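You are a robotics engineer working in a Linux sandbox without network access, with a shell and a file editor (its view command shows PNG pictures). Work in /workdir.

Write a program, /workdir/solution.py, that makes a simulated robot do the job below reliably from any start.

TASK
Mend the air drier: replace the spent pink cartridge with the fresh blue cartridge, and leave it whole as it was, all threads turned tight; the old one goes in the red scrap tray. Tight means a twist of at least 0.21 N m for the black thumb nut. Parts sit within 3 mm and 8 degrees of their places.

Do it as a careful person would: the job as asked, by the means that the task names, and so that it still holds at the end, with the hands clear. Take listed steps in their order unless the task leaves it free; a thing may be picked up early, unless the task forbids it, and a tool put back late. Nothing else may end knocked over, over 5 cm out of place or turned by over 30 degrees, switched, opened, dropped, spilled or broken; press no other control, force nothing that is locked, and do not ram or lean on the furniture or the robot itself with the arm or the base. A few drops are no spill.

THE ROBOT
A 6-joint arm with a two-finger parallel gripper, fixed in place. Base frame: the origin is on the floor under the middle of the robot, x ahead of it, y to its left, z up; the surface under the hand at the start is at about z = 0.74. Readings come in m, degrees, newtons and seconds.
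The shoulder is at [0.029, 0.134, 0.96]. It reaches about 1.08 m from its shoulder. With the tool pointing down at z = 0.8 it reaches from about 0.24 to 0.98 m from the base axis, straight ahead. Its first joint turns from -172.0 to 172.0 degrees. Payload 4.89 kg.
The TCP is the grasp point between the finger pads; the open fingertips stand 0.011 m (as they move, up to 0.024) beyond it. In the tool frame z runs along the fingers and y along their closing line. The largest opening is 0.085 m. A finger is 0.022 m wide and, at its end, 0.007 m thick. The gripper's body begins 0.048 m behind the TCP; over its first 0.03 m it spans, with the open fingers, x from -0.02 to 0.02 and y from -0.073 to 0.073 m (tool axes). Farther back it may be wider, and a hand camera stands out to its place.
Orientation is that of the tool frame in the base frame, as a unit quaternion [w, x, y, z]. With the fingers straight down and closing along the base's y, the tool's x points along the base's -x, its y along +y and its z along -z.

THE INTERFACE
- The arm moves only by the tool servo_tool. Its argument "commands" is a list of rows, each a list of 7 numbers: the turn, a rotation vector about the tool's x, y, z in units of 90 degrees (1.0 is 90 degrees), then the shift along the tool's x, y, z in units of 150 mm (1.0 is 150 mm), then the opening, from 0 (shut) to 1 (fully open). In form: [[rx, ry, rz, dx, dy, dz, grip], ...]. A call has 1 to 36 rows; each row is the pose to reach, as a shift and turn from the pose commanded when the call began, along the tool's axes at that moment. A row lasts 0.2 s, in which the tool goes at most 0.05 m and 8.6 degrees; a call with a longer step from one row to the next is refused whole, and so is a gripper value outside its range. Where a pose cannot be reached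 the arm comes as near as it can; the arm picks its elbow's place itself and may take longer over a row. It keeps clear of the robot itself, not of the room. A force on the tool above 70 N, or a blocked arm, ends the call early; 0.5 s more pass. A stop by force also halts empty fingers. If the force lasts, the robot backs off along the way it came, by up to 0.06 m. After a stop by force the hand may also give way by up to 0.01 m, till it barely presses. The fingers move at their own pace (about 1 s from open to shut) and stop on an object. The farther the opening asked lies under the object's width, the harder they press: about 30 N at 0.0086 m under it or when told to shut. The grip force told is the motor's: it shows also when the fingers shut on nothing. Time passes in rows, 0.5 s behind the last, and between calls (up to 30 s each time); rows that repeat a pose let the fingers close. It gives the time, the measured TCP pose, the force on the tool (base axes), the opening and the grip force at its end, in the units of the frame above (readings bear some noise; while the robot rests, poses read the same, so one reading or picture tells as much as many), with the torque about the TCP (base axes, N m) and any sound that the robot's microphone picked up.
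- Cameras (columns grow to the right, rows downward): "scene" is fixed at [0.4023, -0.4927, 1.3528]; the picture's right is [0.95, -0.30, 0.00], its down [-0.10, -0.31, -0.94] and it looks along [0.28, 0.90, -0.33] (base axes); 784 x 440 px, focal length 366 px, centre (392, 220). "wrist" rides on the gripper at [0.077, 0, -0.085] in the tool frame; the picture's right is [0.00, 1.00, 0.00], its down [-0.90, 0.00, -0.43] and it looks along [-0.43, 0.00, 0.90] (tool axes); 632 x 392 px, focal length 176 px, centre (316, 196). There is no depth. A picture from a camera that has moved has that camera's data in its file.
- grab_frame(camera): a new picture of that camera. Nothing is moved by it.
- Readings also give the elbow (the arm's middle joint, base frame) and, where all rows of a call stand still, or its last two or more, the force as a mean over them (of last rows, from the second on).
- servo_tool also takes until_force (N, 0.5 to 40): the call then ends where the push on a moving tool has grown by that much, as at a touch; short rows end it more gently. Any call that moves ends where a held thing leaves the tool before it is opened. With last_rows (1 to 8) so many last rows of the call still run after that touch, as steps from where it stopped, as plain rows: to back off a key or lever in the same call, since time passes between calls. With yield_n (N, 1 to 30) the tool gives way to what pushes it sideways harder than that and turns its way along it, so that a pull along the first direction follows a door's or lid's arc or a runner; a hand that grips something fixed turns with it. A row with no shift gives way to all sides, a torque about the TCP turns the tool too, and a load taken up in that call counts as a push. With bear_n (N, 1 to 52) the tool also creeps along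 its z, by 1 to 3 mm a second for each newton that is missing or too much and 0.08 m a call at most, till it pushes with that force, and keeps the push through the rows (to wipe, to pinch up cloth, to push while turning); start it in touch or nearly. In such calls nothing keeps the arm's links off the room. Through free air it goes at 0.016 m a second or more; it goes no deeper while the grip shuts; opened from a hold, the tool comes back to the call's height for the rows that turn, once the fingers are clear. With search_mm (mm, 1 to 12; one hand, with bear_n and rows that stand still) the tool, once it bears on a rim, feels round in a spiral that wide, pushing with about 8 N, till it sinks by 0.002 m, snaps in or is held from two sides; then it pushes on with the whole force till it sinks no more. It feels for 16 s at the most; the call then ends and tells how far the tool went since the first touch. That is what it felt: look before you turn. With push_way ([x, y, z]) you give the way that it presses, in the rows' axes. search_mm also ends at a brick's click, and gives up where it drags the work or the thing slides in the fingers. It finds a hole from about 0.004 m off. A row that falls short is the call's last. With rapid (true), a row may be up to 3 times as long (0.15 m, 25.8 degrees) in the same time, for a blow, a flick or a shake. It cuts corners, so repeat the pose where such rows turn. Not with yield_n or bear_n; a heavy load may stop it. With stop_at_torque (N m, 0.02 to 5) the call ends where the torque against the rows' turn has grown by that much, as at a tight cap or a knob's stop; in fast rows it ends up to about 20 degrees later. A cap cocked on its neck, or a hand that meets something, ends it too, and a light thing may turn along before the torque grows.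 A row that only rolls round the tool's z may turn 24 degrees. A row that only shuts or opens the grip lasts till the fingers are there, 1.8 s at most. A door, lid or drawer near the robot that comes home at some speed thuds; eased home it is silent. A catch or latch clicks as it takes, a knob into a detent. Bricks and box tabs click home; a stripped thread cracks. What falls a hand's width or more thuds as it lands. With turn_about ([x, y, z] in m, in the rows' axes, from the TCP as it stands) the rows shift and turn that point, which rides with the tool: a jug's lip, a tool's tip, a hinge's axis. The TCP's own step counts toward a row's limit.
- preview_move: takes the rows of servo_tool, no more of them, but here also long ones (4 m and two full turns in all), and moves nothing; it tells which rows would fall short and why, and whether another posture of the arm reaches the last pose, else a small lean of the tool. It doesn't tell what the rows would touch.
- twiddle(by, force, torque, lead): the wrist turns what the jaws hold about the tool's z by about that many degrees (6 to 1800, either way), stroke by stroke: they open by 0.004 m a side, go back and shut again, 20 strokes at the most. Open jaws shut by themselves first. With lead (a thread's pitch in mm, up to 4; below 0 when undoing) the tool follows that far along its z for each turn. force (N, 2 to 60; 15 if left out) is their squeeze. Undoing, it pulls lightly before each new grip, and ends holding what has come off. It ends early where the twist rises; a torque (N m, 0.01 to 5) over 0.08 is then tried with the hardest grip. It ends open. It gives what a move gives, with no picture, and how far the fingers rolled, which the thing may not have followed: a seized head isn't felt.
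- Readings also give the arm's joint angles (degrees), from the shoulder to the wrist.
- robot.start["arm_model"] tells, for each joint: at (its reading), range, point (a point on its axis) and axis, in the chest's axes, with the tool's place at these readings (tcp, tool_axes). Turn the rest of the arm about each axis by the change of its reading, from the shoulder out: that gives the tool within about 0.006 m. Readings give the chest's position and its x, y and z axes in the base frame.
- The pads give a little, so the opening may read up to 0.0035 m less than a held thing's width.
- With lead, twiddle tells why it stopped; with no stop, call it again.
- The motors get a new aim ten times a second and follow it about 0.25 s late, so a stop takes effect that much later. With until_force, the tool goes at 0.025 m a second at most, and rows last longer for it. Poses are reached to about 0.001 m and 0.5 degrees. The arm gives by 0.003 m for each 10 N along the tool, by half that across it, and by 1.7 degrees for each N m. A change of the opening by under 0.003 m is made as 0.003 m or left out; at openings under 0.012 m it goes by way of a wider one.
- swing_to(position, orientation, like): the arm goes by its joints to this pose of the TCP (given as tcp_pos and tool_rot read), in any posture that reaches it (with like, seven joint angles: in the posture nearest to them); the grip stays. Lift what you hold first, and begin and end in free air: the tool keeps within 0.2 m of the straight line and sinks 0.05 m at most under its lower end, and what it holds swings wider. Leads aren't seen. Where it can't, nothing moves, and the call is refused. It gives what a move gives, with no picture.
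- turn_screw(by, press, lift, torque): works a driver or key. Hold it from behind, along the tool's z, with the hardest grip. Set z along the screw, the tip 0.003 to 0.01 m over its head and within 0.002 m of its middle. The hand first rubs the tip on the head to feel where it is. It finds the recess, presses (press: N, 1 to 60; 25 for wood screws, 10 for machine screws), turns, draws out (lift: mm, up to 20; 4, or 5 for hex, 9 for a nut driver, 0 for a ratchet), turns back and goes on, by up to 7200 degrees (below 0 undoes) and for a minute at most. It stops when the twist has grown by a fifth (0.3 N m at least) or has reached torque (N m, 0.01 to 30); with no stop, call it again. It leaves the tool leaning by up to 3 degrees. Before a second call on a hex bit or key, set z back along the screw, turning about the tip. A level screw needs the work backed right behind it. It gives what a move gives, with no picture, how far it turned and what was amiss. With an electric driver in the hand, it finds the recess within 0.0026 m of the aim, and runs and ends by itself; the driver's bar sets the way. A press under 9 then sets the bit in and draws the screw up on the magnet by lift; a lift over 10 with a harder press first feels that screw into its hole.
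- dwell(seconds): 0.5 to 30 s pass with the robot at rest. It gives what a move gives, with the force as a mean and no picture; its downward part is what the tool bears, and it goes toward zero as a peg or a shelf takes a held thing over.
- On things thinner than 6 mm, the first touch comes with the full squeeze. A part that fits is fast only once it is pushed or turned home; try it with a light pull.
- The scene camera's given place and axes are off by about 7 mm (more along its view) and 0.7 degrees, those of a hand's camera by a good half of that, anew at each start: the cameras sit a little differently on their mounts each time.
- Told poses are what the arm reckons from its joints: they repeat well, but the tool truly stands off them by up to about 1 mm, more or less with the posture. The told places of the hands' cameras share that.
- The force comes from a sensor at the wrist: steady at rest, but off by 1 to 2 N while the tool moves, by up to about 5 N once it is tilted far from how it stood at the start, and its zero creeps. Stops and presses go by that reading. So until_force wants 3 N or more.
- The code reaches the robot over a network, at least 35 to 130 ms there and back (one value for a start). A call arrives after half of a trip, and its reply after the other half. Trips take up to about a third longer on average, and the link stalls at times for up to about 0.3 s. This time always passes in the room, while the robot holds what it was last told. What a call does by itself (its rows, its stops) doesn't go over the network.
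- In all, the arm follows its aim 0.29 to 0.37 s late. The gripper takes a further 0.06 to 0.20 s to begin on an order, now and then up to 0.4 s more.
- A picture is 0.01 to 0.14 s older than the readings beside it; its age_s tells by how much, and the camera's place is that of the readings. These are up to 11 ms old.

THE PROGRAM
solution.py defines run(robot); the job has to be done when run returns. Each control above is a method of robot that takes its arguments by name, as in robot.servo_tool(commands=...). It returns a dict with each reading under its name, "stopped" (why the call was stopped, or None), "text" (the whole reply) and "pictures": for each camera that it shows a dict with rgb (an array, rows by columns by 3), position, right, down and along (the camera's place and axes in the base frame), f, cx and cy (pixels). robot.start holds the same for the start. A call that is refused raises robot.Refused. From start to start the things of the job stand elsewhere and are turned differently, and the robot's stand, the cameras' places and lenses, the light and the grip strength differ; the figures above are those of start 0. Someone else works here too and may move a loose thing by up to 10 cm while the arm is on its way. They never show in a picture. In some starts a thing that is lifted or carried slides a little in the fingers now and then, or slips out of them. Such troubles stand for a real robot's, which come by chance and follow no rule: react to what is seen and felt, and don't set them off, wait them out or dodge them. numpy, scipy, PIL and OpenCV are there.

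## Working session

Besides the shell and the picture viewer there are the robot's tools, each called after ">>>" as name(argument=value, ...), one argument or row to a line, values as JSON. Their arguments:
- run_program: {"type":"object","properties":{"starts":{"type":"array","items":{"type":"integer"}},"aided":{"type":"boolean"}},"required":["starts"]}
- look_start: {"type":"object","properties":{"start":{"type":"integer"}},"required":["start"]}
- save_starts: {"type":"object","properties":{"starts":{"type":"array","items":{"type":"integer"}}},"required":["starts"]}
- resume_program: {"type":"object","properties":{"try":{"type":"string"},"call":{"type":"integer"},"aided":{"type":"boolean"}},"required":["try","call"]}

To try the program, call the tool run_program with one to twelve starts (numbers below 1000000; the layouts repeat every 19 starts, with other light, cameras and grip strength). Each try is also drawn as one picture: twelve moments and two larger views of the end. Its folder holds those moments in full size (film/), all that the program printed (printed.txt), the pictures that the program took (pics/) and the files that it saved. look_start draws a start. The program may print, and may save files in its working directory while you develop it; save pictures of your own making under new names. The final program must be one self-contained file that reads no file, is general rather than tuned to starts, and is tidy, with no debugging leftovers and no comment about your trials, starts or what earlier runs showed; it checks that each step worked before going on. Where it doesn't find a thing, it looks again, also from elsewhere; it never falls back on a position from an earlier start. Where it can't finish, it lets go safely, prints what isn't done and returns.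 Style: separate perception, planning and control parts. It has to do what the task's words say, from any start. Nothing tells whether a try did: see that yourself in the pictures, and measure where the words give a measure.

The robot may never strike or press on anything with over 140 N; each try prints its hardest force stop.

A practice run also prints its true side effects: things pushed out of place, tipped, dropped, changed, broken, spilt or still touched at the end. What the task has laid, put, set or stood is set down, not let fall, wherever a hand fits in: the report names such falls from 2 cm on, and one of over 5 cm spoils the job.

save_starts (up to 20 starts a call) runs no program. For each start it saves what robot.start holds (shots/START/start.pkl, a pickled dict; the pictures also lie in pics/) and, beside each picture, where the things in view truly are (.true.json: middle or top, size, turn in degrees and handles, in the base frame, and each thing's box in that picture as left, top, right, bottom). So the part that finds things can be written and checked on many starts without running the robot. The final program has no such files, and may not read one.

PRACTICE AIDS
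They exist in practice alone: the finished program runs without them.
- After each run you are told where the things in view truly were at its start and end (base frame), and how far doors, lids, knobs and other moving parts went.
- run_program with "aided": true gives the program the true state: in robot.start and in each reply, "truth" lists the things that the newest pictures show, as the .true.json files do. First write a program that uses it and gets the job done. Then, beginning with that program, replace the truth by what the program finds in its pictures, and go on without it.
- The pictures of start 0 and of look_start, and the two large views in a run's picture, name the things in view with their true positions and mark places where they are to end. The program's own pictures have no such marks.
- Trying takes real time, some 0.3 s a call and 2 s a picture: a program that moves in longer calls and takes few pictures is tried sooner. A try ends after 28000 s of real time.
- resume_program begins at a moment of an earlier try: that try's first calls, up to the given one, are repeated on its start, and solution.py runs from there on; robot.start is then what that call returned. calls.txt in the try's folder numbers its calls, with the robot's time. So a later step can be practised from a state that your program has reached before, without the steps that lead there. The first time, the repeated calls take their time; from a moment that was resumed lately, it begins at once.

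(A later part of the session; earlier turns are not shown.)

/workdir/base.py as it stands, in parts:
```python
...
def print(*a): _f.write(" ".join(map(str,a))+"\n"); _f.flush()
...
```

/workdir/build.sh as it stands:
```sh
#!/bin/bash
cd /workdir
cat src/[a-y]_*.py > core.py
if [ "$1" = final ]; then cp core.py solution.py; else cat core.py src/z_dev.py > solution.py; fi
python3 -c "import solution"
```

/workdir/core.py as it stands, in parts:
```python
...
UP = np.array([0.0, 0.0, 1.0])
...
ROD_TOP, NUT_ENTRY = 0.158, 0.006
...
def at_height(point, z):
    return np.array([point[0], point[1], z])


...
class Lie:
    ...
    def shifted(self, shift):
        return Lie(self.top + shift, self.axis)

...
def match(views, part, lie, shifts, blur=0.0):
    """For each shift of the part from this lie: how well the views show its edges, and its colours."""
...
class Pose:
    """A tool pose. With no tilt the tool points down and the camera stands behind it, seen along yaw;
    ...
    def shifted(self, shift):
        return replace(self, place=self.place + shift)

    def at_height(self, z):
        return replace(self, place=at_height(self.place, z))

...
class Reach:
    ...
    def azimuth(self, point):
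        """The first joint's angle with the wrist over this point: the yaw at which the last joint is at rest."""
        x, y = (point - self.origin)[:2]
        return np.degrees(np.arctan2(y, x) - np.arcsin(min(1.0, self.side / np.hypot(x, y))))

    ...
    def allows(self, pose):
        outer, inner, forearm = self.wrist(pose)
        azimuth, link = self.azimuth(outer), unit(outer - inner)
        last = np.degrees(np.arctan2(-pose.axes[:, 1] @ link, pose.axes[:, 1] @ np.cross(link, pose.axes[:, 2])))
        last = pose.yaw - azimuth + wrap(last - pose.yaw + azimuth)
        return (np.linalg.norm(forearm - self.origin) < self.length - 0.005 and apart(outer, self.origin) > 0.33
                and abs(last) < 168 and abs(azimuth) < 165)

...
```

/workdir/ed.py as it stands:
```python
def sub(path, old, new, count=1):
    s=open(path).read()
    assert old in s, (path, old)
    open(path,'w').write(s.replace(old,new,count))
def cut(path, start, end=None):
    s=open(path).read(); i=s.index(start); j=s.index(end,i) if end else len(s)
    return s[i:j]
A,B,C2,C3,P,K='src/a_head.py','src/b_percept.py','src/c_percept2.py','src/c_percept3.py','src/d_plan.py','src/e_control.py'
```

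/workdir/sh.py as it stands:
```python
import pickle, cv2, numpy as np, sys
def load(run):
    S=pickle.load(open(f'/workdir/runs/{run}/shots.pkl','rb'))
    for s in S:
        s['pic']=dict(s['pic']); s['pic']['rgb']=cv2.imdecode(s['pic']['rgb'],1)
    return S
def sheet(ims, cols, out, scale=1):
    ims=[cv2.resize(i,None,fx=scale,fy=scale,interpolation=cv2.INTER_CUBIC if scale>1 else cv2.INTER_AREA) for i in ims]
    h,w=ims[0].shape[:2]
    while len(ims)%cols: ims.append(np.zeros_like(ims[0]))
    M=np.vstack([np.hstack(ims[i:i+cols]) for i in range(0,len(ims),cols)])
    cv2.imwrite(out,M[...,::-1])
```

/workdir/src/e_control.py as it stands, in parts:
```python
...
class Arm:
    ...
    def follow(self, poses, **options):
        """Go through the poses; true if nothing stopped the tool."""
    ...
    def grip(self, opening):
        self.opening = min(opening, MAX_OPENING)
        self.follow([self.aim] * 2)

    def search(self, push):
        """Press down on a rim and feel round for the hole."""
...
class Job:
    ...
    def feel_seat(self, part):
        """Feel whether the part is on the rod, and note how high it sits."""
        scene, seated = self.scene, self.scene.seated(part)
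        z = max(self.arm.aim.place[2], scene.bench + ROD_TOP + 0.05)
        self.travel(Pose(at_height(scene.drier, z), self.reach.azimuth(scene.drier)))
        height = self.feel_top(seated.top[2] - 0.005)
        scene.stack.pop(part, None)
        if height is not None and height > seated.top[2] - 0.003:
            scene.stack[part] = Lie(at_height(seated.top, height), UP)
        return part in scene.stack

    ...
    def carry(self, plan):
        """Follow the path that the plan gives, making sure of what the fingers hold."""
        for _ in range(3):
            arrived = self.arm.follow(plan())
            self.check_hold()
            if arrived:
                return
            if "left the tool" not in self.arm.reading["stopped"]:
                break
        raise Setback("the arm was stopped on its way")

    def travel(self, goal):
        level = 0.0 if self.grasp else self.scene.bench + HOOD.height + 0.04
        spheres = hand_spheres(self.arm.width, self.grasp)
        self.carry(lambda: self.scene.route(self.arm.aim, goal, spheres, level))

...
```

```bash
cd /workdir && python3 - <<'E'
from ed import *
sub(K,'''        z = max(self.arm.aim.place[2], scene.bench + ROD_TOP + 0.05)
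        self.travel(Pose(at_height(scene.drier, z), self.reach.azimuth(scene.drier)))
''','''        over = Pose(scene.drier + UP * (ROD_TOP + 0.05), self.reach.azimuth(scene.drier))
        while over.place[2] + 0.01 < self.arm.aim.place[2] and self.reach.allows(over.shifted(UP * 0.01)):
            over = over.shifted(UP * 0.01)
        self.travel(over)
''')
E
./build.sh
```

```text
(no output)
```

>>> run_program(
  starts=[3,4,8,15],
  aided=true,
)

```text
start 3: the program ran to its end; ended at 846 s after 223 calls; force stops 0; side effects: none; picture: runs/013_start3/film.png
truly, at the start (base frame, m): red bowl seal middle [0.868, -0.288, 0.77], turned -135.0 degrees; fresh blue cartridge middle [0.794, -0.395, 0.782], turned -114.0 degrees; clear drier hood middle [0.868, -0.288, 0.828], turned -135.0 degrees; black thumb nut middle [0.868, -0.288, 0.895], turned -135.0 degrees; spent pink cartridge middle [0.868, -0.288, 0.828], turned -135.0 degrees; drier scrap top [0.677, -0.508, 0.744], turned -132.0 degrees
truly, at the end (base frame, m): red bowl seal middle [0.868, -0.288, 0.77], turned -135.0 degrees; fresh blue cartridge middle [0.868, -0.288, 0.828], turned -106.0 degrees; clear drier hood middle [0.869, -0.289, 0.828], turned -135.0 degrees; black thumb nut middle [0.868, -0.288, 0.895], turned 173.0 degrees; spent pink cartridge middle [0.676, -0.508, 0.786], turned -156.0 degrees; drier scrap top [0.677, -0.508, 0.744], turned -132.0 degrees
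Setback: the felt pad has left the fingers.
Setback: the fingers missed the felt pad.
Setback: the felt pad has left the fingers.
The drier is mended.

start 4: the program ran to its end; ended at 720 s after 162 calls; force stops 0; side effects: none; picture: runs/013_start4/film.png
truly, at the start (base frame, m): red bowl seal middle [0.833, -0.253, 0.77], turned -135.0 degrees; fresh blue cartridge middle [0.671, -0.314, 0.782], turned -104.0 degrees; clear drier hood middle [0.833, -0.253, 0.828], turned -135.0 degrees; black thumb nut middle [0.833, -0.253, 0.895], turned -135.0 degrees; spent pink cartridge middle [0.833, -0.253, 0.828], turned -135.0 degrees; drier scrap top [0.642, -0.472, 0.744], turned -132.0 degrees
truly, at the end (base frame, m): red bowl seal middle [0.833, -0.253, 0.77], turned -135.0 degrees; fresh blue cartridge middle [0.833, -0.254, 0.828], turned -90.0 degrees; clear drier hood middle [0.833, -0.253, 0.828], turned -135.0 degrees; black thumb nut middle [0.833, -0.253, 0.895], turned 175.0 degrees; spent pink cartridge middle [0.641, -0.473, 0.786], turned -156.0 degrees; drier scrap top [0.642, -0.472, 0.744], turned -132.0 degrees
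Setback: the felt pad has left the fingers.
The drier is mended.

start 8: the program ran to its end; ended at 687 s after 151 calls; force stops 0; side effects: none; picture: runs/013_start8/film.png
truly, at the start (base frame, m): red bowl seal middle [0.727, -0.288, 0.77], turned -135.0 degrees; fresh blue cartridge middle [0.735, -0.094, 0.782], turned 174.0 degrees; clear drier hood middle [0.727, -0.288, 0.828], turned -135.0 degrees; black thumb nut middle [0.727, -0.288, 0.895], turned -135.0 degrees; spent pink cartridge middle [0.727, -0.288, 0.828], turned -135.0 degrees; drier scrap top [0.536, -0.508, 0.744], turned -132.0 degrees
truly, at the end (base frame, m): red bowl seal middle [0.727, -0.289, 0.77], turned -135.0 degrees; fresh blue cartridge middle [0.727, -0.289, 0.828], turned 158.0 degrees; clear drier hood middle [0.727, -0.288, 0.828], turned -135.0 degrees; black thumb nut middle [0.727, -0.288, 0.895], turned 169.0 degrees; spent pink cartridge middle [0.534, -0.509, 0.786], turned -159.0 degrees; drier scrap top [0.536, -0.508, 0.744], turned -132.0 degrees
The drier is mended.

start 15: the program ran to its end; ended at 736 s after 172 calls; force stops 0; side effects: none; picture: runs/013_start15/film.png
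truly, at the start (base frame, m): red bowl seal middle [0.727, -0.218, 0.77], turned -135.0 degrees; felt pad middle [0.727, -0.218, 0.781], turned -135.0 degrees; fresh blue cartridge middle [0.833, -0.084, 0.782], turned -91.0 degrees; felt pad middle [0.727, -0.218, 0.874], turned -135.0 degrees; clear drier hood middle [0.727, -0.218, 0.828], turned -135.0 degrees; black thumb nut middle [0.727, -0.218, 0.895], turned -135.0 degrees; spent pink cartridge middle [0.727, -0.218, 0.828], turned -135.0 degrees; drier scrap top [0.536, -0.437, 0.744], turned -132.0 degrees
truly, at the end (base frame, m): red bowl seal middle [0.727, -0.218, 0.77], turned -135.0 degrees; fresh blue cartridge middle [0.726, -0.218, 0.828], turned -105.0 degrees; clear drier hood middle [0.727, -0.218, 0.828], turned -128.0 degrees; black thumb nut middle [0.727, -0.218, 0.895], turned 173.0 degrees; spent pink cartridge middle [0.535, -0.438, 0.786], turned -160.0 degrees; drier scrap top [0.536, -0.437, 0.744], turned -132.0 degrees
Setback: the hood has left the fingers.
The drier is mended.
```

```bash
cd /workdir && cat > lg.py <<'E'
import sys,re
def short(l):
    l=l.rstrip().replace('persist>','').replace('carry>','').replace('follow','').replace('the commanded pose is now the measured one','').replace("stopped in row","row")
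    l=re.sub(r"[\[\]\(\)',]",'',l); l=re.sub(r' +',' ',l); l=re.sub(r'(?<![\d.])(-?)0\.',r'\1.',l)
    return l[:200]
run=sys.argv[1]; L=open(f'/workdir/runs/{run}/dev.txt').read().split('\n')
if len(sys.argv)>3 and sys.argv[2]!='s':
    a,b=int(sys.argv[2]),int(sys.argv[3]); n=0
    for l in L:
        m=re.match(r'(\d+) ',l)
        if m: n=int(m[1])
        if a<=n<=b: print(short(l))
else:
    before,after=(int(sys.argv[3]),int(sys.argv[4])) if len(sys.argv)>3 else (6,6)
    keep=set()
    for i,l in enumerate(L):
        if l.startswith(('SETBACK','Traceback','REFUSED')) and 'no room there' not in l: keep|=set(range(i-before,i+after+1))
    last=-1
    for i in sorted(keep):
        if 0<=i<len(L):
            if i!=last+1: print('...')
            print(short(L[i])); last=i
E
python3 lg.py 013_start3 s 9 12; echo; python3 lg.py 013_start4 s 8 10; echo;  python3 lg.py 013_start15 s 8 14
```

```text
...
43 t=275.3 take_off>travel> .8687 -.2873 .9434 -28.5 .3 -.1 F .45 .14 .26 w .078 .1
44 t=276.7 take_off>grip> .8687 -.2873 .9435 -28.5 .3 -.1 F .34 -.16 .07 w .0639 .0
45 t=280.0 take_off>take>feel> .8686 -.2872 .8945 -28.5 .3 -.1 F .6 .2 .1 w .0639 .0
46 t=282.2 take_off>take>grip> .8685 -.2871 .8945 -28.5 .1 .1 F .7 .26 .29 w .0407 1.3 row 2: the held thing left the tool; 
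 T pink .868 -.289 .828 0
47 t=283.7 take_off>lift> .8682 -.2866 .9404 -28.5 .1 . F .1 .6 -.6 w .0455 .8 row 6: the held thing left the tool; 
48 t=284.7 take_off>lift> .8683 -.2866 .9404 -28.5 .1 . F .2 .3 -.7 w .0363 .1
49 t=286.1 check_hold>release>grip> .8685 -.2878 .9405 -28.5 .1 . F -.07 .32 -.37 w .0644 .1
50 t=287.8 check_hold>release>lift> .8683 -.2871 .9802 -28.5 .1 . F .5 .2 -.2 w .0644 .0
SETBACK the felt pad has left the fingers
51 t=289.6 recover>feel_seat>travel> .8696 -.2872 .9781 -28.5 .1 . F -.04 .4 .52 w .0644 .1
52 t=291.5 recover>feel_seat>feel_top>grip> .8696 -.2872 .9782 -28.5 .1 . F -.15 .37 .59 w .0156 .2
53 t=297.5 recover>feel_seat>feel_top>feel> .8693 -.2868 .9025 -28.5 .1 . F .1 .1 .5 w .0156 .1 row 27: TOUCH
54 t=299.2 recover>feel_seat>feel_top>move> .8686 -.2878 .9782 -28.5 .1 . F .6 -.1 -.2 w .0156 .0
55 t=301.2 take_off>travel> .8688 -.2875 .9437 -28.5 -.1 -. F .35 -.06 -.07 w .0156 .1
56 t=303.1 take_off>grip> .8688 -.2875 .9438 -28.5 -.1 -. F .2 .06 .2 w .0644 .1
57 t=306.3 take_off>take>feel> .8687 -.2875 .8943 -28.5 -.1 -. F .3 -.1 .0 w .0644 .0
58 t=307.9 take_off>take>grip> .8685 -.2871 .8949 -28.5 . . F .04 .14 .93 w .0375 2.6
 T pink .868 -.288 .828 0
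59 t=309.8 take_off>lift> .869 -.2873 .9412 -28.5 . . F .5 .4 -.6 w .0373 2.2
60 park>refresh>look PIC wrist
 T pad .868 -.288 .781 0 pad .869 -.289 .92 0
...
114 t=441.8 fit>fetch>travel> .8452 -.0868 .8041 -15.9 . -.1 F .7 .4 -.6 w .0699 .0
 T pad .795 -.094 .744 0
115 fit>fetch>refresh>look PIC wrist
116 t=446.0 fit>fetch>travel> .796 -.0928 .8039 -17.6 -.1 -.2 F .5 -.1 .2 w .0699 .1
117 fit>fetch>refresh>look PIC wrist
118 t=449.0 fit>fetch>take>feel> .7961 -.0925 .7649 -17.6 -.1 -.2 F .8 -.2 -.4 w .0699 .1
119 t=451.1 fit>fetch>take>grip> .7958 -.0924 .7641 -17.6 -.1 -.2 F .65 -.14 .61 w .0465 .1 row 2: the held thing left the tool; 
120 t=452.8 fetch>take>release>grip> .7958 -.0924 .7641 -17.6 -.1 -.2 F .87 -.14 .12 w .0644 .0
121 t=454.6 take>release>lift> .7958 -.0923 .8035 -17.6 -.1 -.2 F .8 .4 -.3 w .0644 .1
SETBACK the fingers missed the felt pad
122 t=456.1 recover>grip> .7958 -.0923 .8035 -17.6 -.1 -.2 F .94 .34 -.32 w .0851 .0
123 t=461.1 sweep>study>travel> .8459 .0029 1.07 -117.4 . .3 F .51 .07 -.33 w .0851 .1
124 recover>search_bench>sweep>study>look PIC wrist
 T pad .868 -.289 .781 0
125 t=465.5 sweep>study>travel> .6924 -.0596 1.0705 -17.8 . . F .4 .05 -.08 w .0851 .1
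126 recover>search_bench>sweep>study>look PIC wrist
127 t=469.9 sweep>study>travel> .7821 -.2001 1.0699 82.5 .1 .3 F .34 .03 .02 w .0851 .2
128 recover>search_bench>sweep>study>look PIC wrist
129 t=480.8 search_bench>study>travel> .8163 -.053 .9275 -117.5 -.2 -. F .48 .24 -.13 w .0851 .0
130 recover>search_bench>study>look PIC wrist
131 t=485.1 search_bench>study>travel> .7535 -.0794 .927 -17.6 -.2 -. F .82 .17 -.13 w .0851 .0
132 recover>search_bench>study>look PIC wrist
...
139 t=502.1 fit>fetch>take>feel> .7971 -.0926 .765 -17.2 . . F .7 -.3 .7 w .0704 .1
140 t=503.8 fit>fetch>take>grip> .7971 -.0925 .7654 -17.2 . -.1 F .66 -.15 1.02 w .0375 3.0
 T pad .795 -.093 .745 0
141 t=505.2 fit>fetch>lift> .798 -.0923 .7901 -17.2 . . F .5 -.1 -.4 w .0375 2.5
 T pad .796 -.093 .769 0
142 t=508.4 fit>slide_on>travel> .8 -.1008 .9495 -17.8 .1 . F .2 .5 -.7 w .0363 .1 heard: thud | row 11: the held thing left the tool; 
 T pad .795 -.093 .744 0
143 t=509.8 check_hold>release>grip> .7998 -.1008 .9496 -17.8 .1 . F .41 .19 -.24 w .0644 .1
144 t=511.4 check_hold>release>lift> .7996 -.1005 .9892 -17.8 .1 . F .7 -.7 -.8 w .0644 .0
SETBACK the felt pad has left the fingers
145 t=512.9 recover>grip> .7996 -.1005 .9892 -17.8 .1 . F .71 -.69 -.85 w .0851 .1
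146 t=517.1 sweep>study>travel> .8516 -.0055 1.0705 -118. -.1 -.1 F .6 .0 -.52 w .0851 .0
147 recover>search_bench>sweep>study>look PIC wrist
 T pad .868 -.289 .781 0
148 t=521.5 sweep>study>travel> .6974 -.0666 1.0701 -18.2 .1 -.1 F .43 .06 -.29 w .0851 .0
149 recover>search_bench>sweep>study>look PIC wrist
150 t=525.8 sweep>study>travel> .7849 -.2086 1.0698 81.9 -.1 .1 F .49 .09 -.12 w .0851 .0
151 recover>search_bench>sweep>study>look PIC wrist
152 t=536.4 search_bench>study>travel> .8163 -.0518 .9301 -117.5 -.1 -.1 F .53 -.42 .21 w .0851 .0
153 recover>search_bench>study>look PIC wrist
154 t=540.7 search_bench>study>travel> .7521 -.0781 .9304 -17.7 . -.1 F .44 -.27 -.45 w .0851 .1
155 recover>search_bench>study>look PIC wrist

...
44 t=284.9 take_off>grip> .833 -.2536 .9432 -27.8 -.1 .1 F -.38 .37 .14 w .064 .0
45 t=288.2 take_off>take>feel> .8331 -.2535 .8942 -27.8 -.2 .1 F -.5 .3 .2 w .064 .0
46 t=290.3 take_off>take>grip> .8331 -.2538 .8949 -27.8 -.2 .1 F -.67 .36 .48 w .0403 6.8 row 2: the held thing left the tool; 
 T pad .833 -.253 .875 0
47 t=291.8 take_off>lift> .8326 -.2536 .9402 -27.8 .1 .1 F -1.0 .5 -.3 w .0363 .0 row 6: the held thing left the tool; 
 T pad .833 -.253 .874 0
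48 t=293.5 check_hold>release>grip> .8326 -.2536 .9403 -27.8 .1 .1 F -.77 .32 -.45 w .0645 .2
49 t=295.2 check_hold>release>lift> .8329 -.2535 .98 -27.8 .1 .1 F -.8 .2 -.4 w .0645 .1
SETBACK the felt pad has left the fingers
50 t=297.1 recover>feel_seat>travel> .8329 -.2536 .9788 -27.8 .1 .1 F -.66 .31 -.12 w .0645 .1
51 t=299.1 recover>feel_seat>feel_top>grip> .8329 -.2536 .9788 -27.8 .1 .1 F -.67 .33 -.1 w .0164 .1
52 t=305.3 recover>feel_seat>feel_top>feel> .8326 -.2539 .9027 -27.9 -. .1 F -.7 .2 1.2 w .0164 .2 row 27: TOUCH
53 t=307.0 recover>feel_seat>feel_top>move> .8336 -.2532 .9785 -27.3 .1 .1 F -.8 .4 -.5 w .0164 .0
54 t=309.1 take_off>travel> .8329 -.2529 .9437 -27.4 .1 .1 F -.23 .13 -.02 w .0164 .0
55 t=310.8 take_off>grip> .833 -.2528 .9438 -27.4 .2 -.3 F -.48 .21 .1 w .0645 .2
56 t=314.2 take_off>take>feel> .8327 -.2538 .8942 -27.4 .2 -.3 F -1.0 .0 .3 w .0645 .1
57 t=315.9 take_off>take>grip> .8328 -.2537 .8946 -27.9 -.3 -.4 F -.32 .38 .84 w .0372 2.1
 T pad .833 -.254 .875 0
58 t=317.8 take_off>lift> .8328 -.2536 .9408 -27.9 -.3 -.4 F -.8 .1 -.4 w .0376 2.7

...
107 t=422.6 fit>fetch>take>grip> .5319 -.2377 .8424 -41.5 .2 .1 F -.51 -.32 .45 w .0548 33.5
108 t=424.1 fit>fetch>lift> .5315 -.2378 .8669 -41.5 .2 .1 F -.3 -.2 -1.1 w .0548 33.3
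 T hood .531 -.238 .821 0
109 t=425.9 fit>slide_on>travel> .532 -.2374 .9367 -41.5 -. .1 F -.4 .0 .0 w .0135 1.1 row 5: the held thing left the tool; 
 T hood .526 -.244 .798 3
110 t=427.9 check_hold>release>grip> .532 -.2375 .9367 -41.5 -. .1 F -.48 .06 .05 w .0785 .0
 T hood .527 -.242 .797 0
111 t=430.2 check_hold>release>lift> .532 -.2374 1.004 -41.5 . .3 F -.2 -.3 -.1 w .0785 .1
SETBACK the hood has left the fingers
112 t=431.6 recover>grip> .5321 -.2374 1.0041 -41.5 . .3 F -.31 -.22 .14 w .0851 .1
113 t=435.9 sweep>study>travel> .617 -.1691 1.0709 -141.1 .4 .1 F -.4 -.09 .37 w .0851 .1
114 recover>search_bench>sweep>study>look PIC wrist
115 t=440.2 sweep>study>travel> .4507 -.1654 1.0709 -41.5 .1 -.2 F -.37 -.09 .3 w .0851 .0
116 recover>search_bench>sweep>study>look PIC wrist
 T pad .727 -.218 .781 0
117 t=444.6 sweep>study>travel> .4755 -.3298 1.0702 58.6 .2 .3 F -.51 .18 .34 w .0851 .1
118 recover>search_bench>sweep>study>look PIC wrist
119 t=460.6 search_bench>study>travel> .594 -.1915 1.0122 -141.9 -. . F -.71 -.2 .24 w .0851 .1
120 recover>search_bench>study>look PIC wrist
121 t=465.0 search_bench>study>travel> .4675 -.1864 1.0123 -42.2 .1 -.2 F -.43 -.25 .04 w .0851 .1
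122 recover>search_bench>study>look PIC wrist
 T pad .727 -.218 .781 0
123 t=469.3 search_bench>study>travel> .4855 -.3116 1.0121 58. . -.2 F -.44 .26 .3 w .0851 .1
```

```bash
cd /workdir && python3 - <<'E'
from ed import *
sub(K,'''        self.follow([self.aim] * 2)

    def search''','''        for _ in range(3):
            if self.follow([self.aim] * 2):
                break

    def search''')
E
./build.sh
```

```text
(no output)
```

>>> run_program(
  starts=[1,5,7,9,12,13,14,16,17,18,31,40],
  aided=true,
)

```text
start 1: the program ran to its end; ended at 798 s after 191 calls; force stops 0; side effects: none; picture: runs/014_start1/film.png
truly, at the start (base frame, m): red bowl seal middle [0.798, -0.218, 0.77], turned -135.0 degrees; felt pad middle [0.798, -0.218, 0.781], turned -135.0 degrees; fresh blue cartridge middle [0.698, -0.264, 0.782], turned -25.0 degrees; felt pad middle [0.798, -0.218, 0.874], turned -135.0 degrees; clear drier hood middle [0.798, -0.218, 0.828], turned -135.0 degrees; black thumb nut middle [0.798, -0.218, 0.895], turned -135.0 degrees; spent pink cartridge middle [0.798, -0.218, 0.828], turned -135.0 degrees; drier scrap top [0.607, -0.437, 0.744], turned -132.0 degrees; red scrap tray middle [0.607, -0.437, 0.755], turned -132.0 degrees
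truly, at the end (base frame, m): red bowl seal middle [0.798, -0.218, 0.77], turned -135.0 degrees; felt pad middle [0.798, -0.218, 0.781], turned -135.0 degrees; fresh blue cartridge middle [0.797, -0.218, 0.828], turned -15.0 degrees; felt pad middle [0.797, -0.218, 0.874], turned -142.0 degrees; clear drier hood middle [0.798, -0.217, 0.828], turned -131.0 degrees; black thumb nut middle [0.798, -0.218, 0.895], turned 165.0 degrees; spent pink cartridge middle [0.607, -0.438, 0.786], turned -158.0 degrees; drier scrap top [0.607, -0.437, 0.744], turned -132.0 degrees
Setback: the fresh cartridge has left the fingers.
Setback: the felt pad is not where it was.
The drier is mended.

start 5: the program ran to its end; ended at 1063 s after 333 calls; force stops 0; side effects: none; picture: runs/014_start5/film.png
truly, at the start (base frame, m): red bowl seal middle [0.324, 0.762, 0.77], turned -45.0 degrees; fresh blue cartridge middle [0.109, 0.945, 0.782], turned 123.0 degrees; clear drier hood middle [0.324, 0.762, 0.828], turned -45.0 degrees; black thumb nut middle [0.324, 0.762, 0.895], turned -45.0 degrees; spent pink cartridge middle [0.324, 0.762, 0.828], turned -45.0 degrees; drier scrap top [0.543, 0.571, 0.744], turned -42.0 degrees
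truly, at the end (base frame, m): red bowl seal middle [0.324, 0.762, 0.77], turned -45.0 degrees; felt pad middle [0.324, 0.762, 0.781], turned -45.0 degrees; fresh blue cartridge middle [0.111, 0.931, 0.782], turned 106.0 degrees; felt pad middle [0.34, 0.599, 0.744], turned -38.0 degrees; clear drier hood middle [0.154, 0.793, 0.797], turned -28.0 degrees; black thumb nut middle [0.219, 0.657, 0.75], turned -36.0 degrees; spent pink cartridge middle [0.544, 0.57, 0.786], turned -67.0 degrees; drier scrap top [0.543, 0.571, 0.744], turned -42.0 degrees; leaflet middle [0.436, 0.931, 0.873], turned -57.0 degrees; red scrap tray middle [0.543, 0.571, 0.755], turned -42.0 degrees
Setback: the felt pad has left the fingers.
Setback: the fresh cartridge has left the fingers.
Setback: the fingers missed the fresh cartridge.
Setback: the fingers missed the fresh cartridge.
Setback: the fingers missed the fresh cartridge.
Setback: the fingers missed the fresh cartridge.
Setback: the fingers missed the fresh cartridge.
Setback: the fingers missed the fresh cartridge.
Setback: the fingers missed the fresh cartridge.
Setback: the fingers missed the fresh cartridge.
Setback: the fingers missed the fresh cartridge.
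Setback: the fingers missed the fresh cartridge.
Setback: the fingers missed the fresh cartridge.
Stuck: the drier is not ready for the felt pad.
Stuck: the drier is not ready for the hood.
Stuck: the drier is not ready for the thumb nut.
Not done: fit the fresh cartridge; fit the felt pad; fit the hood; fit the thumb nut.

start 7: the program ran to its end; ended at 1021 s after 270 calls; force stops 0; side effects: none; picture: runs/014_start7/film.png
truly, at the start (base frame, m): red bowl seal middle [0.833, -0.324, 0.77], turned -135.0 degrees; fresh blue cartridge middle [0.942, -0.204, 0.782], turned -76.0 degrees; clear drier hood middle [0.833, -0.324, 0.828], turned -135.0 degrees; black thumb nut middle [0.833, -0.324, 0.895], turned -135.0 degrees; spent pink cartridge middle [0.833, -0.324, 0.828], turned -135.0 degrees; drier scrap top [0.642, -0.543, 0.744], turned -132.0 degrees
truly, at the end (base frame, m): red bowl seal middle [0.833, -0.324, 0.77], turned -135.0 degrees; fresh blue cartridge middle [0.833, -0.324, 0.828], turned -86.0 degrees; clear drier hood middle [0.834, -0.324, 0.828], turned -132.0 degrees; black thumb nut middle [0.833, -0.324, 0.895], turned -179.0 degrees; spent pink cartridge middle [0.641, -0.543, 0.786], turned -155.0 degrees; drier scrap top [0.642, -0.543, 0.744], turned -132.0 degrees
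Setback: the thumb nut has left the fingers.
Setback: the spent cartridge has left the fingers.
Setback: the felt pad is not where it was.
Setback: the felt pad is not where it was.
Setback: the hood has left the fingers.
The drier is mended.

start 9: the program ran to its end; ended at 781 s after 171 calls; force stops 0; side effects: none; picture: runs/014_start9/film.png
truly, at the start (base frame, m): red bowl seal middle [0.762, -0.253, 0.77], turned -135.0 degrees; fresh blue cartridge middle [0.932, -0.158, 0.782], turned 161.0 degrees; clear drier hood middle [0.762, -0.253, 0.828], turned -135.0 degrees; black thumb nut middle [0.762, -0.253, 0.895], turned -135.0 degrees; spent pink cartridge middle [0.762, -0.253, 0.828], turned -135.0 degrees; drier scrap top [0.571, -0.472, 0.744], turned -132.0 degrees
truly, at the end (base frame, m): red bowl seal middle [0.762, -0.253, 0.77], turned -135.0 degrees; fresh blue cartridge middle [0.762, -0.253, 0.828], turned 149.0 degrees; clear drier hood middle [0.762, -0.254, 0.828], turned -135.0 degrees; black thumb nut middle [0.762, -0.253, 0.895], turned 159.0 degrees; spent pink cartridge middle [0.574, -0.474, 0.786], turned -158.0 degrees; drier scrap top [0.571, -0.472, 0.744], turned -132.0 degrees
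Setback: the felt pad is not where it was.
The drier is mended.

start 12: the program ran to its end; ended at 1035 s after 294 calls; force stops 0; side effects: drier nut on the floor; picture: runs/014_start12/film.png
truly, at the start (base frame, m): red bowl seal middle [0.833, -0.253, 0.77], turned -135.0 degrees; fresh blue cartridge middle [0.967, -0.246, 0.782], turned 142.0 degrees; clear drier hood middle [0.833, -0.253, 0.828], turned -135.0 degrees; black thumb nut middle [0.833, -0.253, 0.895], turned -135.0 degrees; spent pink cartridge middle [0.833, -0.253, 0.828], turned -135.0 degrees; drier scrap top [0.642, -0.472, 0.744], turned -132.0 degrees
truly, at the end (base frame, m): red bowl seal middle [0.834, -0.254, 0.77], turned -136.0 degrees; fresh blue cartridge middle [0.833, -0.254, 0.828], turned 145.0 degrees; clear drier hood middle [0.834, -0.254, 0.829], turned -39.0 degrees; black thumb nut middle [0.496, 0.03, 0.01], turned -116.0 degrees; spent pink cartridge middle [0.641, -0.473, 0.786], turned -152.0 degrees; drier scrap top [0.642, -0.472, 0.744], turned -132.0 degrees
Setback: the thumb nut has left the fingers.
Setback: the fresh cartridge has left the fingers.
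Setback: the fingers missed the fresh cartridge.
Setback: the fingers missed the fresh cartridge.
Setback: the hood has left the fingers.
Setback: the hood does not go onto the rod.
Stuck: the thumb nut cannot be found.
Not done: fit the thumb nut.

start 13: the program ran to its end; ended at 734 s after 167 calls; force stops 0; side effects: none; picture: runs/014_start13/film.png
truly, at the start (base frame, m): red bowl seal middle [0.762, -0.182, 0.77], turned -135.0 degrees; fresh blue cartridge middle [0.949, 0.05, 0.782], turned 134.0 degrees; clear drier hood middle [0.762, -0.182, 0.828], turned -135.0 degrees; black thumb nut middle [0.762, -0.182, 0.895], turned -135.0 degrees; spent pink cartridge middle [0.762, -0.182, 0.828], turned -135.0 degrees; drier scrap top [0.571, -0.402, 0.744], turned -132.0 degrees; red scrap tray middle [0.571, -0.402, 0.755], turned -132.0 degrees
truly, at the end (base frame, m): red bowl seal middle [0.762, -0.182, 0.77], turned -135.0 degrees; fresh blue cartridge middle [0.762, -0.182, 0.828], turned 114.0 degrees; clear drier hood middle [0.763, -0.182, 0.828], turned -135.0 degrees; black thumb nut middle [0.762, -0.182, 0.895], turned 158.0 degrees; spent pink cartridge middle [0.571, -0.403, 0.786], turned -160.0 degrees; drier scrap top [0.571, -0.402, 0.744], turned -132.0 degrees
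Setback: the felt pad is not where it was.
The drier is mended.

start 14: the program ran to its end; ended at 715 s after 161 calls; force stops 0; side effects: none; picture: runs/014_start14/film.png
truly, at the start (base frame, m): red bowl seal middle [0.798, -0.218, 0.77], turned -135.0 degrees; fresh blue cartridge middle [0.925, -0.216, 0.782], turned 43.0 degrees; clear drier hood middle [0.798, -0.218, 0.828], turned -135.0 degrees; black thumb nut middle [0.798, -0.218, 0.895], turned -135.0 degrees; spent pink cartridge middle [0.798, -0.218, 0.828], turned -135.0 degrees; drier scrap top [0.607, -0.437, 0.744], turned -132.0 degrees
truly, at the end (base frame, m): red bowl seal middle [0.798, -0.218, 0.77], turned -135.0 degrees; fresh blue cartridge middle [0.797, -0.218, 0.828], turned 39.0 degrees; clear drier hood middle [0.799, -0.218, 0.828], turned -135.0 degrees; black thumb nut middle [0.798, -0.218, 0.895], turned 166.0 degrees; spent pink cartridge middle [0.606, -0.438, 0.786], turned -158.0 degrees; drier scrap top [0.607, -0.437, 0.744], turned -132.0 degrees
Setback: the felt pad has left the fingers.
The drier is mended.

start 16: the program ran to its end; ended at 821 s after 205 calls; force stops 0; side effects: none; picture: runs/014_start16/film.png
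truly, at the start (base frame, m): red bowl seal middle [0.833, -0.253, 0.77], turned -135.0 degrees; fresh blue cartridge middle [0.956, -0.247, 0.782], turned 86.0 degrees; clear drier hood middle [0.833, -0.253, 0.828], turned -135.0 degrees; black thumb nut middle [0.833, -0.253, 0.895], turned -135.0 degrees; spent pink cartridge middle [0.833, -0.253, 0.828], turned -135.0 degrees; drier scrap top [0.642, -0.472, 0.744], turned -132.0 degrees
truly, at the end (base frame, m): red bowl seal middle [0.833, -0.253, 0.77], turned -135.0 degrees; fresh blue cartridge middle [0.833, -0.253, 0.828], turned 86.0 degrees; clear drier hood middle [0.833, -0.253, 0.828], turned -117.0 degrees; black thumb nut middle [0.833, -0.253, 0.895], turned -92.0 degrees; spent pink cartridge middle [0.641, -0.477, 0.786], turned -157.0 degrees; drier scrap top [0.642, -0.472, 0.744], turned -132.0 degrees
Setback: the thumb nut has left the fingers.
Setback: the hood has left the fingers.
The drier is mended.

start 17: the program ran to its end; ended at 705 s after 151 calls; force stops 0; side effects: none; picture: runs/014_start17/film.png
truly, at the start (base frame, m): red bowl seal middle [0.768, 0.41, 0.77], turned -90.0 degrees; felt pad middle [0.768, 0.41, 0.781], turned -90.0 degrees; fresh blue cartridge middle [0.8, 0.256, 0.782], turned 73.0 degrees; clear drier hood middle [0.768, 0.41, 0.828], turned -90.0 degrees; black thumb nut middle [0.768, 0.41, 0.895], turned -90.0 degrees; spent pink cartridge middle [0.768, 0.41, 0.828], turned -90.0 degrees; drier scrap top [0.788, 0.12, 0.744], turned -87.0 degrees; red scrap tray middle [0.788, 0.12, 0.755], turned -87.0 degrees
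truly, at the end (base frame, m): red bowl seal middle [0.768, 0.41, 0.77], turned -90.0 degrees; felt pad middle [0.768, 0.41, 0.781], turned -90.0 degrees; fresh blue cartridge middle [0.768, 0.41, 0.828], turned 78.0 degrees; clear drier hood middle [0.768, 0.41, 0.828], turned -90.0 degrees; black thumb nut middle [0.768, 0.41, 0.895], turned -150.0 degrees; spent pink cartridge middle [0.787, 0.118, 0.786], turned -112.0 degrees; drier scrap top [0.788, 0.12, 0.744], turned -87.0 degrees
The drier is mended.

start 18: the program ran to its end; ended at 705 s after 151 calls; force stops 0; side effects: none; picture: runs/014_start18/film.png
truly, at the start (base frame, m): red bowl seal middle [0.762, -0.183, 0.77], turned -135.0 degrees; fresh blue cartridge middle [0.713, 0.006, 0.782], turned -178.0 degrees; clear drier hood middle [0.762, -0.183, 0.828], turned -135.0 degrees; black thumb nut middle [0.762, -0.183, 0.895], turned -135.0 degrees; spent pink cartridge middle [0.762, -0.183, 0.828], turned -135.0 degrees; drier scrap top [0.571, -0.402, 0.744], turned -132.0 degrees; red scrap tray middle [0.571, -0.402, 0.755], turned -132.0 degrees
truly, at the end (base frame, m): red bowl seal middle [0.762, -0.183, 0.77], turned -135.0 degrees; fresh blue cartridge middle [0.762, -0.182, 0.828], turned 168.0 degrees; clear drier hood middle [0.762, -0.182, 0.828], turned -135.0 degrees; black thumb nut middle [0.762, -0.183, 0.895], turned 161.0 degrees; spent pink cartridge middle [0.57, -0.404, 0.786], turned -155.0 degrees; drier scrap top [0.571, -0.402, 0.744], turned -132.0 degrees
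The drier is mended.

start 31: the program ran to its end; ended at 959 s after 249 calls; force stops 0; side effects: none; picture: runs/014_start31/film.png
truly, at the start (base frame, m): red bowl seal middle [0.833, -0.253, 0.77], turned -135.0 degrees; felt pad middle [0.833, -0.253, 0.781], turned -135.0 degrees; fresh blue cartridge middle [0.967, -0.247, 0.782], turned 142.0 degrees; clear drier hood middle [0.833, -0.253, 0.828], turned -135.0 degrees; black thumb nut middle [0.833, -0.253, 0.895], turned -135.0 degrees; spent pink cartridge middle [0.833, -0.253, 0.828], turned -135.0 degrees; drier scrap top [0.642, -0.472, 0.744], turned -132.0 degrees
truly, at the end (base frame, m): red bowl seal middle [0.833, -0.253, 0.77], turned -135.0 degrees; felt pad middle [0.833, -0.253, 0.781], turned -135.0 degrees; fresh blue cartridge middle [0.832, -0.253, 0.828], turned 145.0 degrees; clear drier hood middle [0.833, -0.253, 0.828], turned -127.0 degrees; black thumb nut middle [0.833, -0.253, 0.895], turned 172.0 degrees; spent pink cartridge middle [0.641, -0.474, 0.786], turned -147.0 degrees; drier scrap top [0.642, -0.472, 0.744], turned -132.0 degrees
Setback: the hood has left the fingers.
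Setback: the spent cartridge has left the fingers.
Setback: the fresh cartridge has left the fingers.
Setback: the fingers missed the fresh cartridge.
Setback: the fingers missed the fresh cartridge.
The drier is mended.

start 40: the program ran to its end; ended at 729 s after 164 calls; force stops 0; side effects: none; picture: runs/014_start40/film.png
truly, at the start (base frame, m): red bowl seal middle [0.618, 0.41, 0.77], turned -90.0 degrees; felt pad middle [0.618, 0.41, 0.781], turned -90.0 degrees; fresh blue cartridge middle [0.582, 0.551, 0.782], turned 160.0 degrees; clear drier hood middle [0.618, 0.41, 0.828], turned -90.0 degrees; black thumb nut middle [0.618, 0.41, 0.895], turned -90.0 degrees; spent pink cartridge middle [0.618, 0.41, 0.828], turned -90.0 degrees; drier scrap top [0.638, 0.12, 0.744], turned -87.0 degrees
truly, at the end (base frame, m): red bowl seal middle [0.618, 0.41, 0.77], turned -90.0 degrees; felt pad middle [0.618, 0.41, 0.781], turned -90.0 degrees; fresh blue cartridge middle [0.617, 0.41, 0.828], turned 148.0 degrees; clear drier hood middle [0.618, 0.41, 0.828], turned -90.0 degrees; black thumb nut middle [0.618, 0.41, 0.895], turned -152.0 degrees; spent pink cartridge middle [0.638, 0.123, 0.786], turned -117.0 degrees; drier scrap top [0.638, 0.12, 0.744], turned -87.0 degrees; red scrap tray middle [0.638, 0.12, 0.755], turned -87.0 degrees
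The drier is mended.
```

```bash
cd /workdir && python3 lg.py 014_start5 s 8 3 | head -75; echo; python3 lg.py 014_start12 20 30;
```

```text
...
46 t=288.9 take_off>take>grip> .3231 .762 .8953 61.4 .2 -.3 F .18 -.41 1.1 w .0371 2.8
47 t=290.9 take_off>lift> .3232 .7621 .9404 61.4 .2 -.3 F .1 -.1 .2 w .0371 2.4
 T pad .324 .762 .92 0
48 park>refresh>look PIC wrist
49 t=294.5 park>set_down>travel> .3425 .572 .9488 51.6 .2 -.1 F .2 .2 .3 w .0364 .0 heard: thud | row 13: the held thing left the tool; 
 T pad .34 .599 .744 0
50 t=296.2 check_hold>release>grip> .3426 .5719 .9491 51.6 .2 -.2 F -.2 .03 .19 w .0644 .1
51 t=297.9 check_hold>release>lift> .3426 .5721 .9881 51.6 .2 -.2 F -.2 -.6 .2 w .0644 .0
SETBACK the felt pad has left the fingers
52 t=299.5 recover>grip> .3426 .5721 .9881 51.6 .2 -.2 F -.58 -.53 .21 w .0853 .1
53 t=303.8 sweep>study>travel> .2709 .6533 1.0704 -48.3 . .3 F -.13 -.45 .38 w .0853 .0
54 recover>search_bench>sweep>study>look PIC wrist
...
84 t=386.4 fit>fetch>take>grip> .1076 .945 .8115 79. 9.6 -.1 F -.1 -.23 .79 w .0421 34.1
 T blue .108 .945 .782 0
85 t=387.9 fit>fetch>lift> .1076 .9453 .8366 79. 9.6 -.1 F .0 .2 -.5 w .0421 34.2
 T blue .108 .946 .807 0
86 t=390.7 fit>slide_on>travel> .1053 .9207 .9764 79. 9.8 -. F -.3 .1 .7 w .0 1.4 heard: thud | row 8: the held thing left the tool; 
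 T blue .108 .932 .782 0
87 t=392.6 check_hold>release>grip> .1052 .9208 .9764 79. 9.8 -. F -.1 .3 .41 w .0644 .1
88 t=394.3 check_hold>release>lift> .105 .9192 1.0125 79. 9.9 -. F .1 -.2 -.2 w .0644 .1 out of reach approached as far as the arm can: row 5 row 5: joint 3 at its end 1 is at the shoulder; short by .
SETBACK the fresh cartridge has left the fingers
89 t=395.9 recover>grip> .1051 .919 1.0132 79. 10.1 -. F -.03 .09 .02 w .0853 .0
90 t=400.3 sweep>study>travel> .0113 .8383 1.0412 -21. -.2 .3 F .14 -.32 .52 w .0853 .1
91 recover>search_bench>sweep>study>look PIC wrist
...
102 fit>fetch>refresh>look PIC wrist
103 t=436.6 fit>fetch>grip> .1706 .8659 .9593 178.6 .1 -.3 F -.54 -.75 .43 w .0706 .1
104 t=440.9 fit>fetch>travel> .1072 .9318 .85 78.7 10.3 .2 F .0 -.3 .2 w .0706 .0
105 fit>fetch>refresh>look PIC wrist
106 t=445.5 fit>fetch>take>feel> .1072 .9315 .7852 78.7 10.3 .2 F -.2 .1 .3 w .0706 .0
107 t=447.8 fit>fetch>take>grip> .1072 .9315 .7853 78.7 10.2 .1 F .27 .16 .54 w .0472 32.0
108 t=449.4 fetch>take>release>grip> .1073 .9315 .7853 78.7 10.2 .1 F .3 .2 .48 w .0648 .0
109 t=451.7 take>release>lift> .1073 .9315 .8509 78.7 10.2 .1 F .4 -.2 -.3 w .0648 .1
SETBACK the fingers missed the fresh cartridge
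110 t=453.2 recover>grip> .1073 .9315 .8509 78.7 10.2 .1 F .25 -.07 .02 w .0853 .2
111 t=457.6 sweep>study>travel> .0134 .8342 1.0414 -21.1 -.2 .2 F .12 -.01 .2 w .0853 .0
112 recover>search_bench>sweep>study>look PIC wrist
...
124 t=494.6 fit>fetch>grip> .1705 .8658 .9583 178.7 .2 -.5 F -.02 .1 .09 w .0706 .1
125 t=499.0 fit>fetch>travel> .1068 .9314 .8508 79.1 10.4 -.1 F -.5 .3 .6 w .0706 .2
126 fit>fetch>refresh>look PIC wrist
127 t=503.6 fit>fetch>take>feel> .1079 .9317 .7857 79.1 10.4 -.1 F -.1 .7 1.1 w .0706 .1
128 t=506.0 fit>fetch>take>grip> .1079 .9316 .7851 79.1 10.3 .1 F .17 .44 .84 w .0475 32.7
 T blue .109 .932 .782 0
129 t=507.6 fetch>take>release>grip> .1079 .9316 .7851 79.1 10.3 .1 F .17 .3 .88 w .0641 .0
130 t=509.9 take>release>lift> .1071 .9313 .8505 79.1 10.3 .1 F -.1 .4 -.2 w .0641 .0
SETBACK the fingers missed the fresh cartridge
131 t=511.5 recover>grip> .1071 .9313 .8505 79.1 10.3 .1 F -.25 .29 -.33 w .0853 .1
132 t=515.8 sweep>study>travel> .0136 .8346 1.0414 -21.1 -.1 .1 F .16 -.23 -.06 w .0853 .1
133 recover>search_bench>sweep>study>look PIC wrist
...
144 fit>fetch>refresh>look PIC wrist
145 t=553.3 fit>fetch>grip> .1701 .8665 .9558 178.7 .2 -.3 F -.61 .1 .37 w .0698 .0
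146 t=557.7 fit>fetch>travel> .1077 .9319 .8504 78.7 10.2 .3 F .3 .2 .9 w .0698 .1
147 fit>fetch>refresh>look PIC wrist
148 t=562.3 fit>fetch>take>feel> .1083 .931 .7854 78.7 10.2 .3 F .0 -.5 .7 w .0698 .2
149 t=564.0 fit>fetch>take>grip> .1084 .931 .7853 78.7 10.2 .3 F .25 -.3 .49 w .0472 32.3
150 t=565.5 fetch>take>release>grip> .1084 .931 .7853 78.7 10.2 .3 F .22 -.2 .4 w .0648 .1
151 t=567.9 take>release>lift> .1085 .9307 .8506 78.7 10.2 .3 F -.1 .3 .4 w .0648 .1
SETBACK the fingers missed the fresh cartridge
152 t=569.4 recover>grip> .1085 .9307 .8506 78.7 10.2 .3 F -.1 .14 .05 w .0853 .1
153 t=573.8 sweep>study>travel> .014 .8396 1.0413 -21.3 -.1 .1 F .18 -.15 .2 w .0853 .2
154 recover>search_bench>sweep>study>look PIC wrist
...
165 fit>fetch>refresh>look PIC wrist
166 t=608.9 fit>fetch>grip> .1719 .8655 .9586 178.9 .1 -.5 F -.32 .35 .45 w .0706 .1
167 t=613.3 fit>fetch>travel> .1084 .9315 .8504 78.6 10. .1 F .4 .3 .9 w .0706 .1
168 fit>fetch>refresh>look PIC wrist
169 t=617.8 fit>fetch>take>feel> .1086 .9316 .7858 78.7 10. .1 F .3 .6 .8 w .0706 .0
170 t=619.9 fit>fetch>take>grip> .1087 .9316 .7859 78.7 10. .1 F .33 .4 .65 w .0468 33.5
171 t=621.5 fetch>take>release>grip> .1087 .9316 .7859 78.7 10. .1 F .28 .41 .65 w .0641 .1
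172 t=623.8 take>release>lift> .1089 .9308 .8504 78.7 10. .1 F .3 1.1 -.3 w .0644 .0
SETBACK the fingers missed the fresh cartridge

20 t=112.0 take_off>unscrew>twiddle .8331 -.2531 .9154 121.8 -.8 -. F -.25 -.55 .85 w .0472 .0 fingers rolled: -870.0 | strokes: 6
 T nut .833 -.253 .898 0
21 t=178.0 take_off>unscrew>twiddle .8328 -.2524 .918 121.2 -.8 -.3 F .04 -.23 .15 w .0472 .0 fingers rolled: -720.0 | strokes: 5
 T nut .833 -.253 .9 0
22 t=242.0 take_off>unscrew>twiddle .8329 -.253 .9256 121.3 -.8 -.3 F .2 -.1 -.3 w .0313 43.7 fingers rolled: -720.0 | strokes: 5 | stopped: it has come off its thread and is still held
 T nut .833 -.253 .908 1
23 t=243.5 take_off>unscrew>lift> .833 -.2532 .9507 121.3 -.8 -.3 F .6 -.4 -.7 w .0313 43.9
 T nut .833 -.253 .933 1
24 park>refresh>look PIC wrist
25 t=249.2 park>set_down>travel> .7536 -.1275 .88 -21.3 -.1 -.1 F -.1 -.6 .2 w .0 28.6 row 23: the held thing left the tool; 
 T nut .473 .045 .182 70
26 t=251.2 check_hold>release>grip> .7536 -.1274 .8798 -21.3 . -.1 F .24 -.87 .54 w .0526 .0 heard: thud thud
 T nut .496 .03 .01 0
27 t=253.2 check_hold>release>lift> .7535 -.1272 .9286 -21.3 -.1 -.1 F -.5 -.3 -.1 w .0526 .0
SETBACK the thumb nut has left the fingers
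28 t=254.7 recover>grip> .7536 -.1272 .9286 -21.3 -.1 -.1 F -.23 -.46 -.05 w .0853 .0
29 t=259.1 sweep>study>travel> .8099 -.0352 1.0709 -121.3 -.3 -.2 F -.04 -.42 .07 w .0853 .0
30 recover>search_bench>sweep>study>look PIC wristException ignored on flushing sys.stdout:
BrokenPipeError: [Errno 32] Broken pipe
```

```bash
cd /workdir && python3 lg.py 014_start5 92 108; python3 - <<'E'
from falls import *
S={s['n']:s for s in load('014_start5')}
sheet([S[n]['pic']['rgb'] for n in (91,93,95,97,99,101,102,105) if n in S],3,'pics/a.png',0.8)
print([ (t['centre'],t['tilt']) for t in S[105]['truth'] if 'blue' in t['name']])
E
```

```text
92 t=404.9 sweep>study>travel> .0846 .8119 1.0403 78.6 .5 .2 F -.6 -.14 .46 w .0853 .1
93 recover>search_bench>sweep>study>look PIC wrist
94 t=409.4 sweep>study>travel> .1991 .8275 1.0409 178.6 .1 -.3 F -.54 -.03 .36 w .0853 .1
95 recover>search_bench>sweep>study>look PIC wrist
96 t=422.0 search_bench>study>travel> .042 .8725 .9592 -21.1 -. .1 F -.2 -.36 .84 w .0853 .0
97 recover>search_bench>study>look PIC wrist
98 t=426.5 search_bench>study>travel> .0931 .8614 .9591 78.8 .1 .2 F -.31 -.41 .21 w .0853 .0
99 recover>search_bench>study>look PIC wrist
100 t=431.0 search_bench>study>travel> .1705 .8659 .9592 178.6 .1 -.3 F -.48 -.66 .48 w .0853 .1
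101 recover>search_bench>study>look PIC wrist
102 fit>fetch>refresh>look PIC wrist
103 t=436.6 fit>fetch>grip> .1706 .8659 .9593 178.6 .1 -.3 F -.54 -.75 .43 w .0706 .1
104 t=440.9 fit>fetch>travel> .1072 .9318 .85 78.7 10.3 .2 F .0 -.3 .2 w .0706 .0
105 fit>fetch>refresh>look PIC wrist
106 t=445.5 fit>fetch>take>feel> .1072 .9315 .7852 78.7 10.3 .2 F -.2 .1 .3 w .0706 .0
107 t=447.8 fit>fetch>take>grip> .1072 .9315 .7853 78.7 10.2 .1 F .27 .16 .54 w .0472 32.0
108 t=449.4 fetch>take>release>grip> .1073 .9315 .7853 78.7 10.2 .1 F .3 .2 .48 w .0648 .0
[([0.108, 0.932, 0.782], 0)]
```

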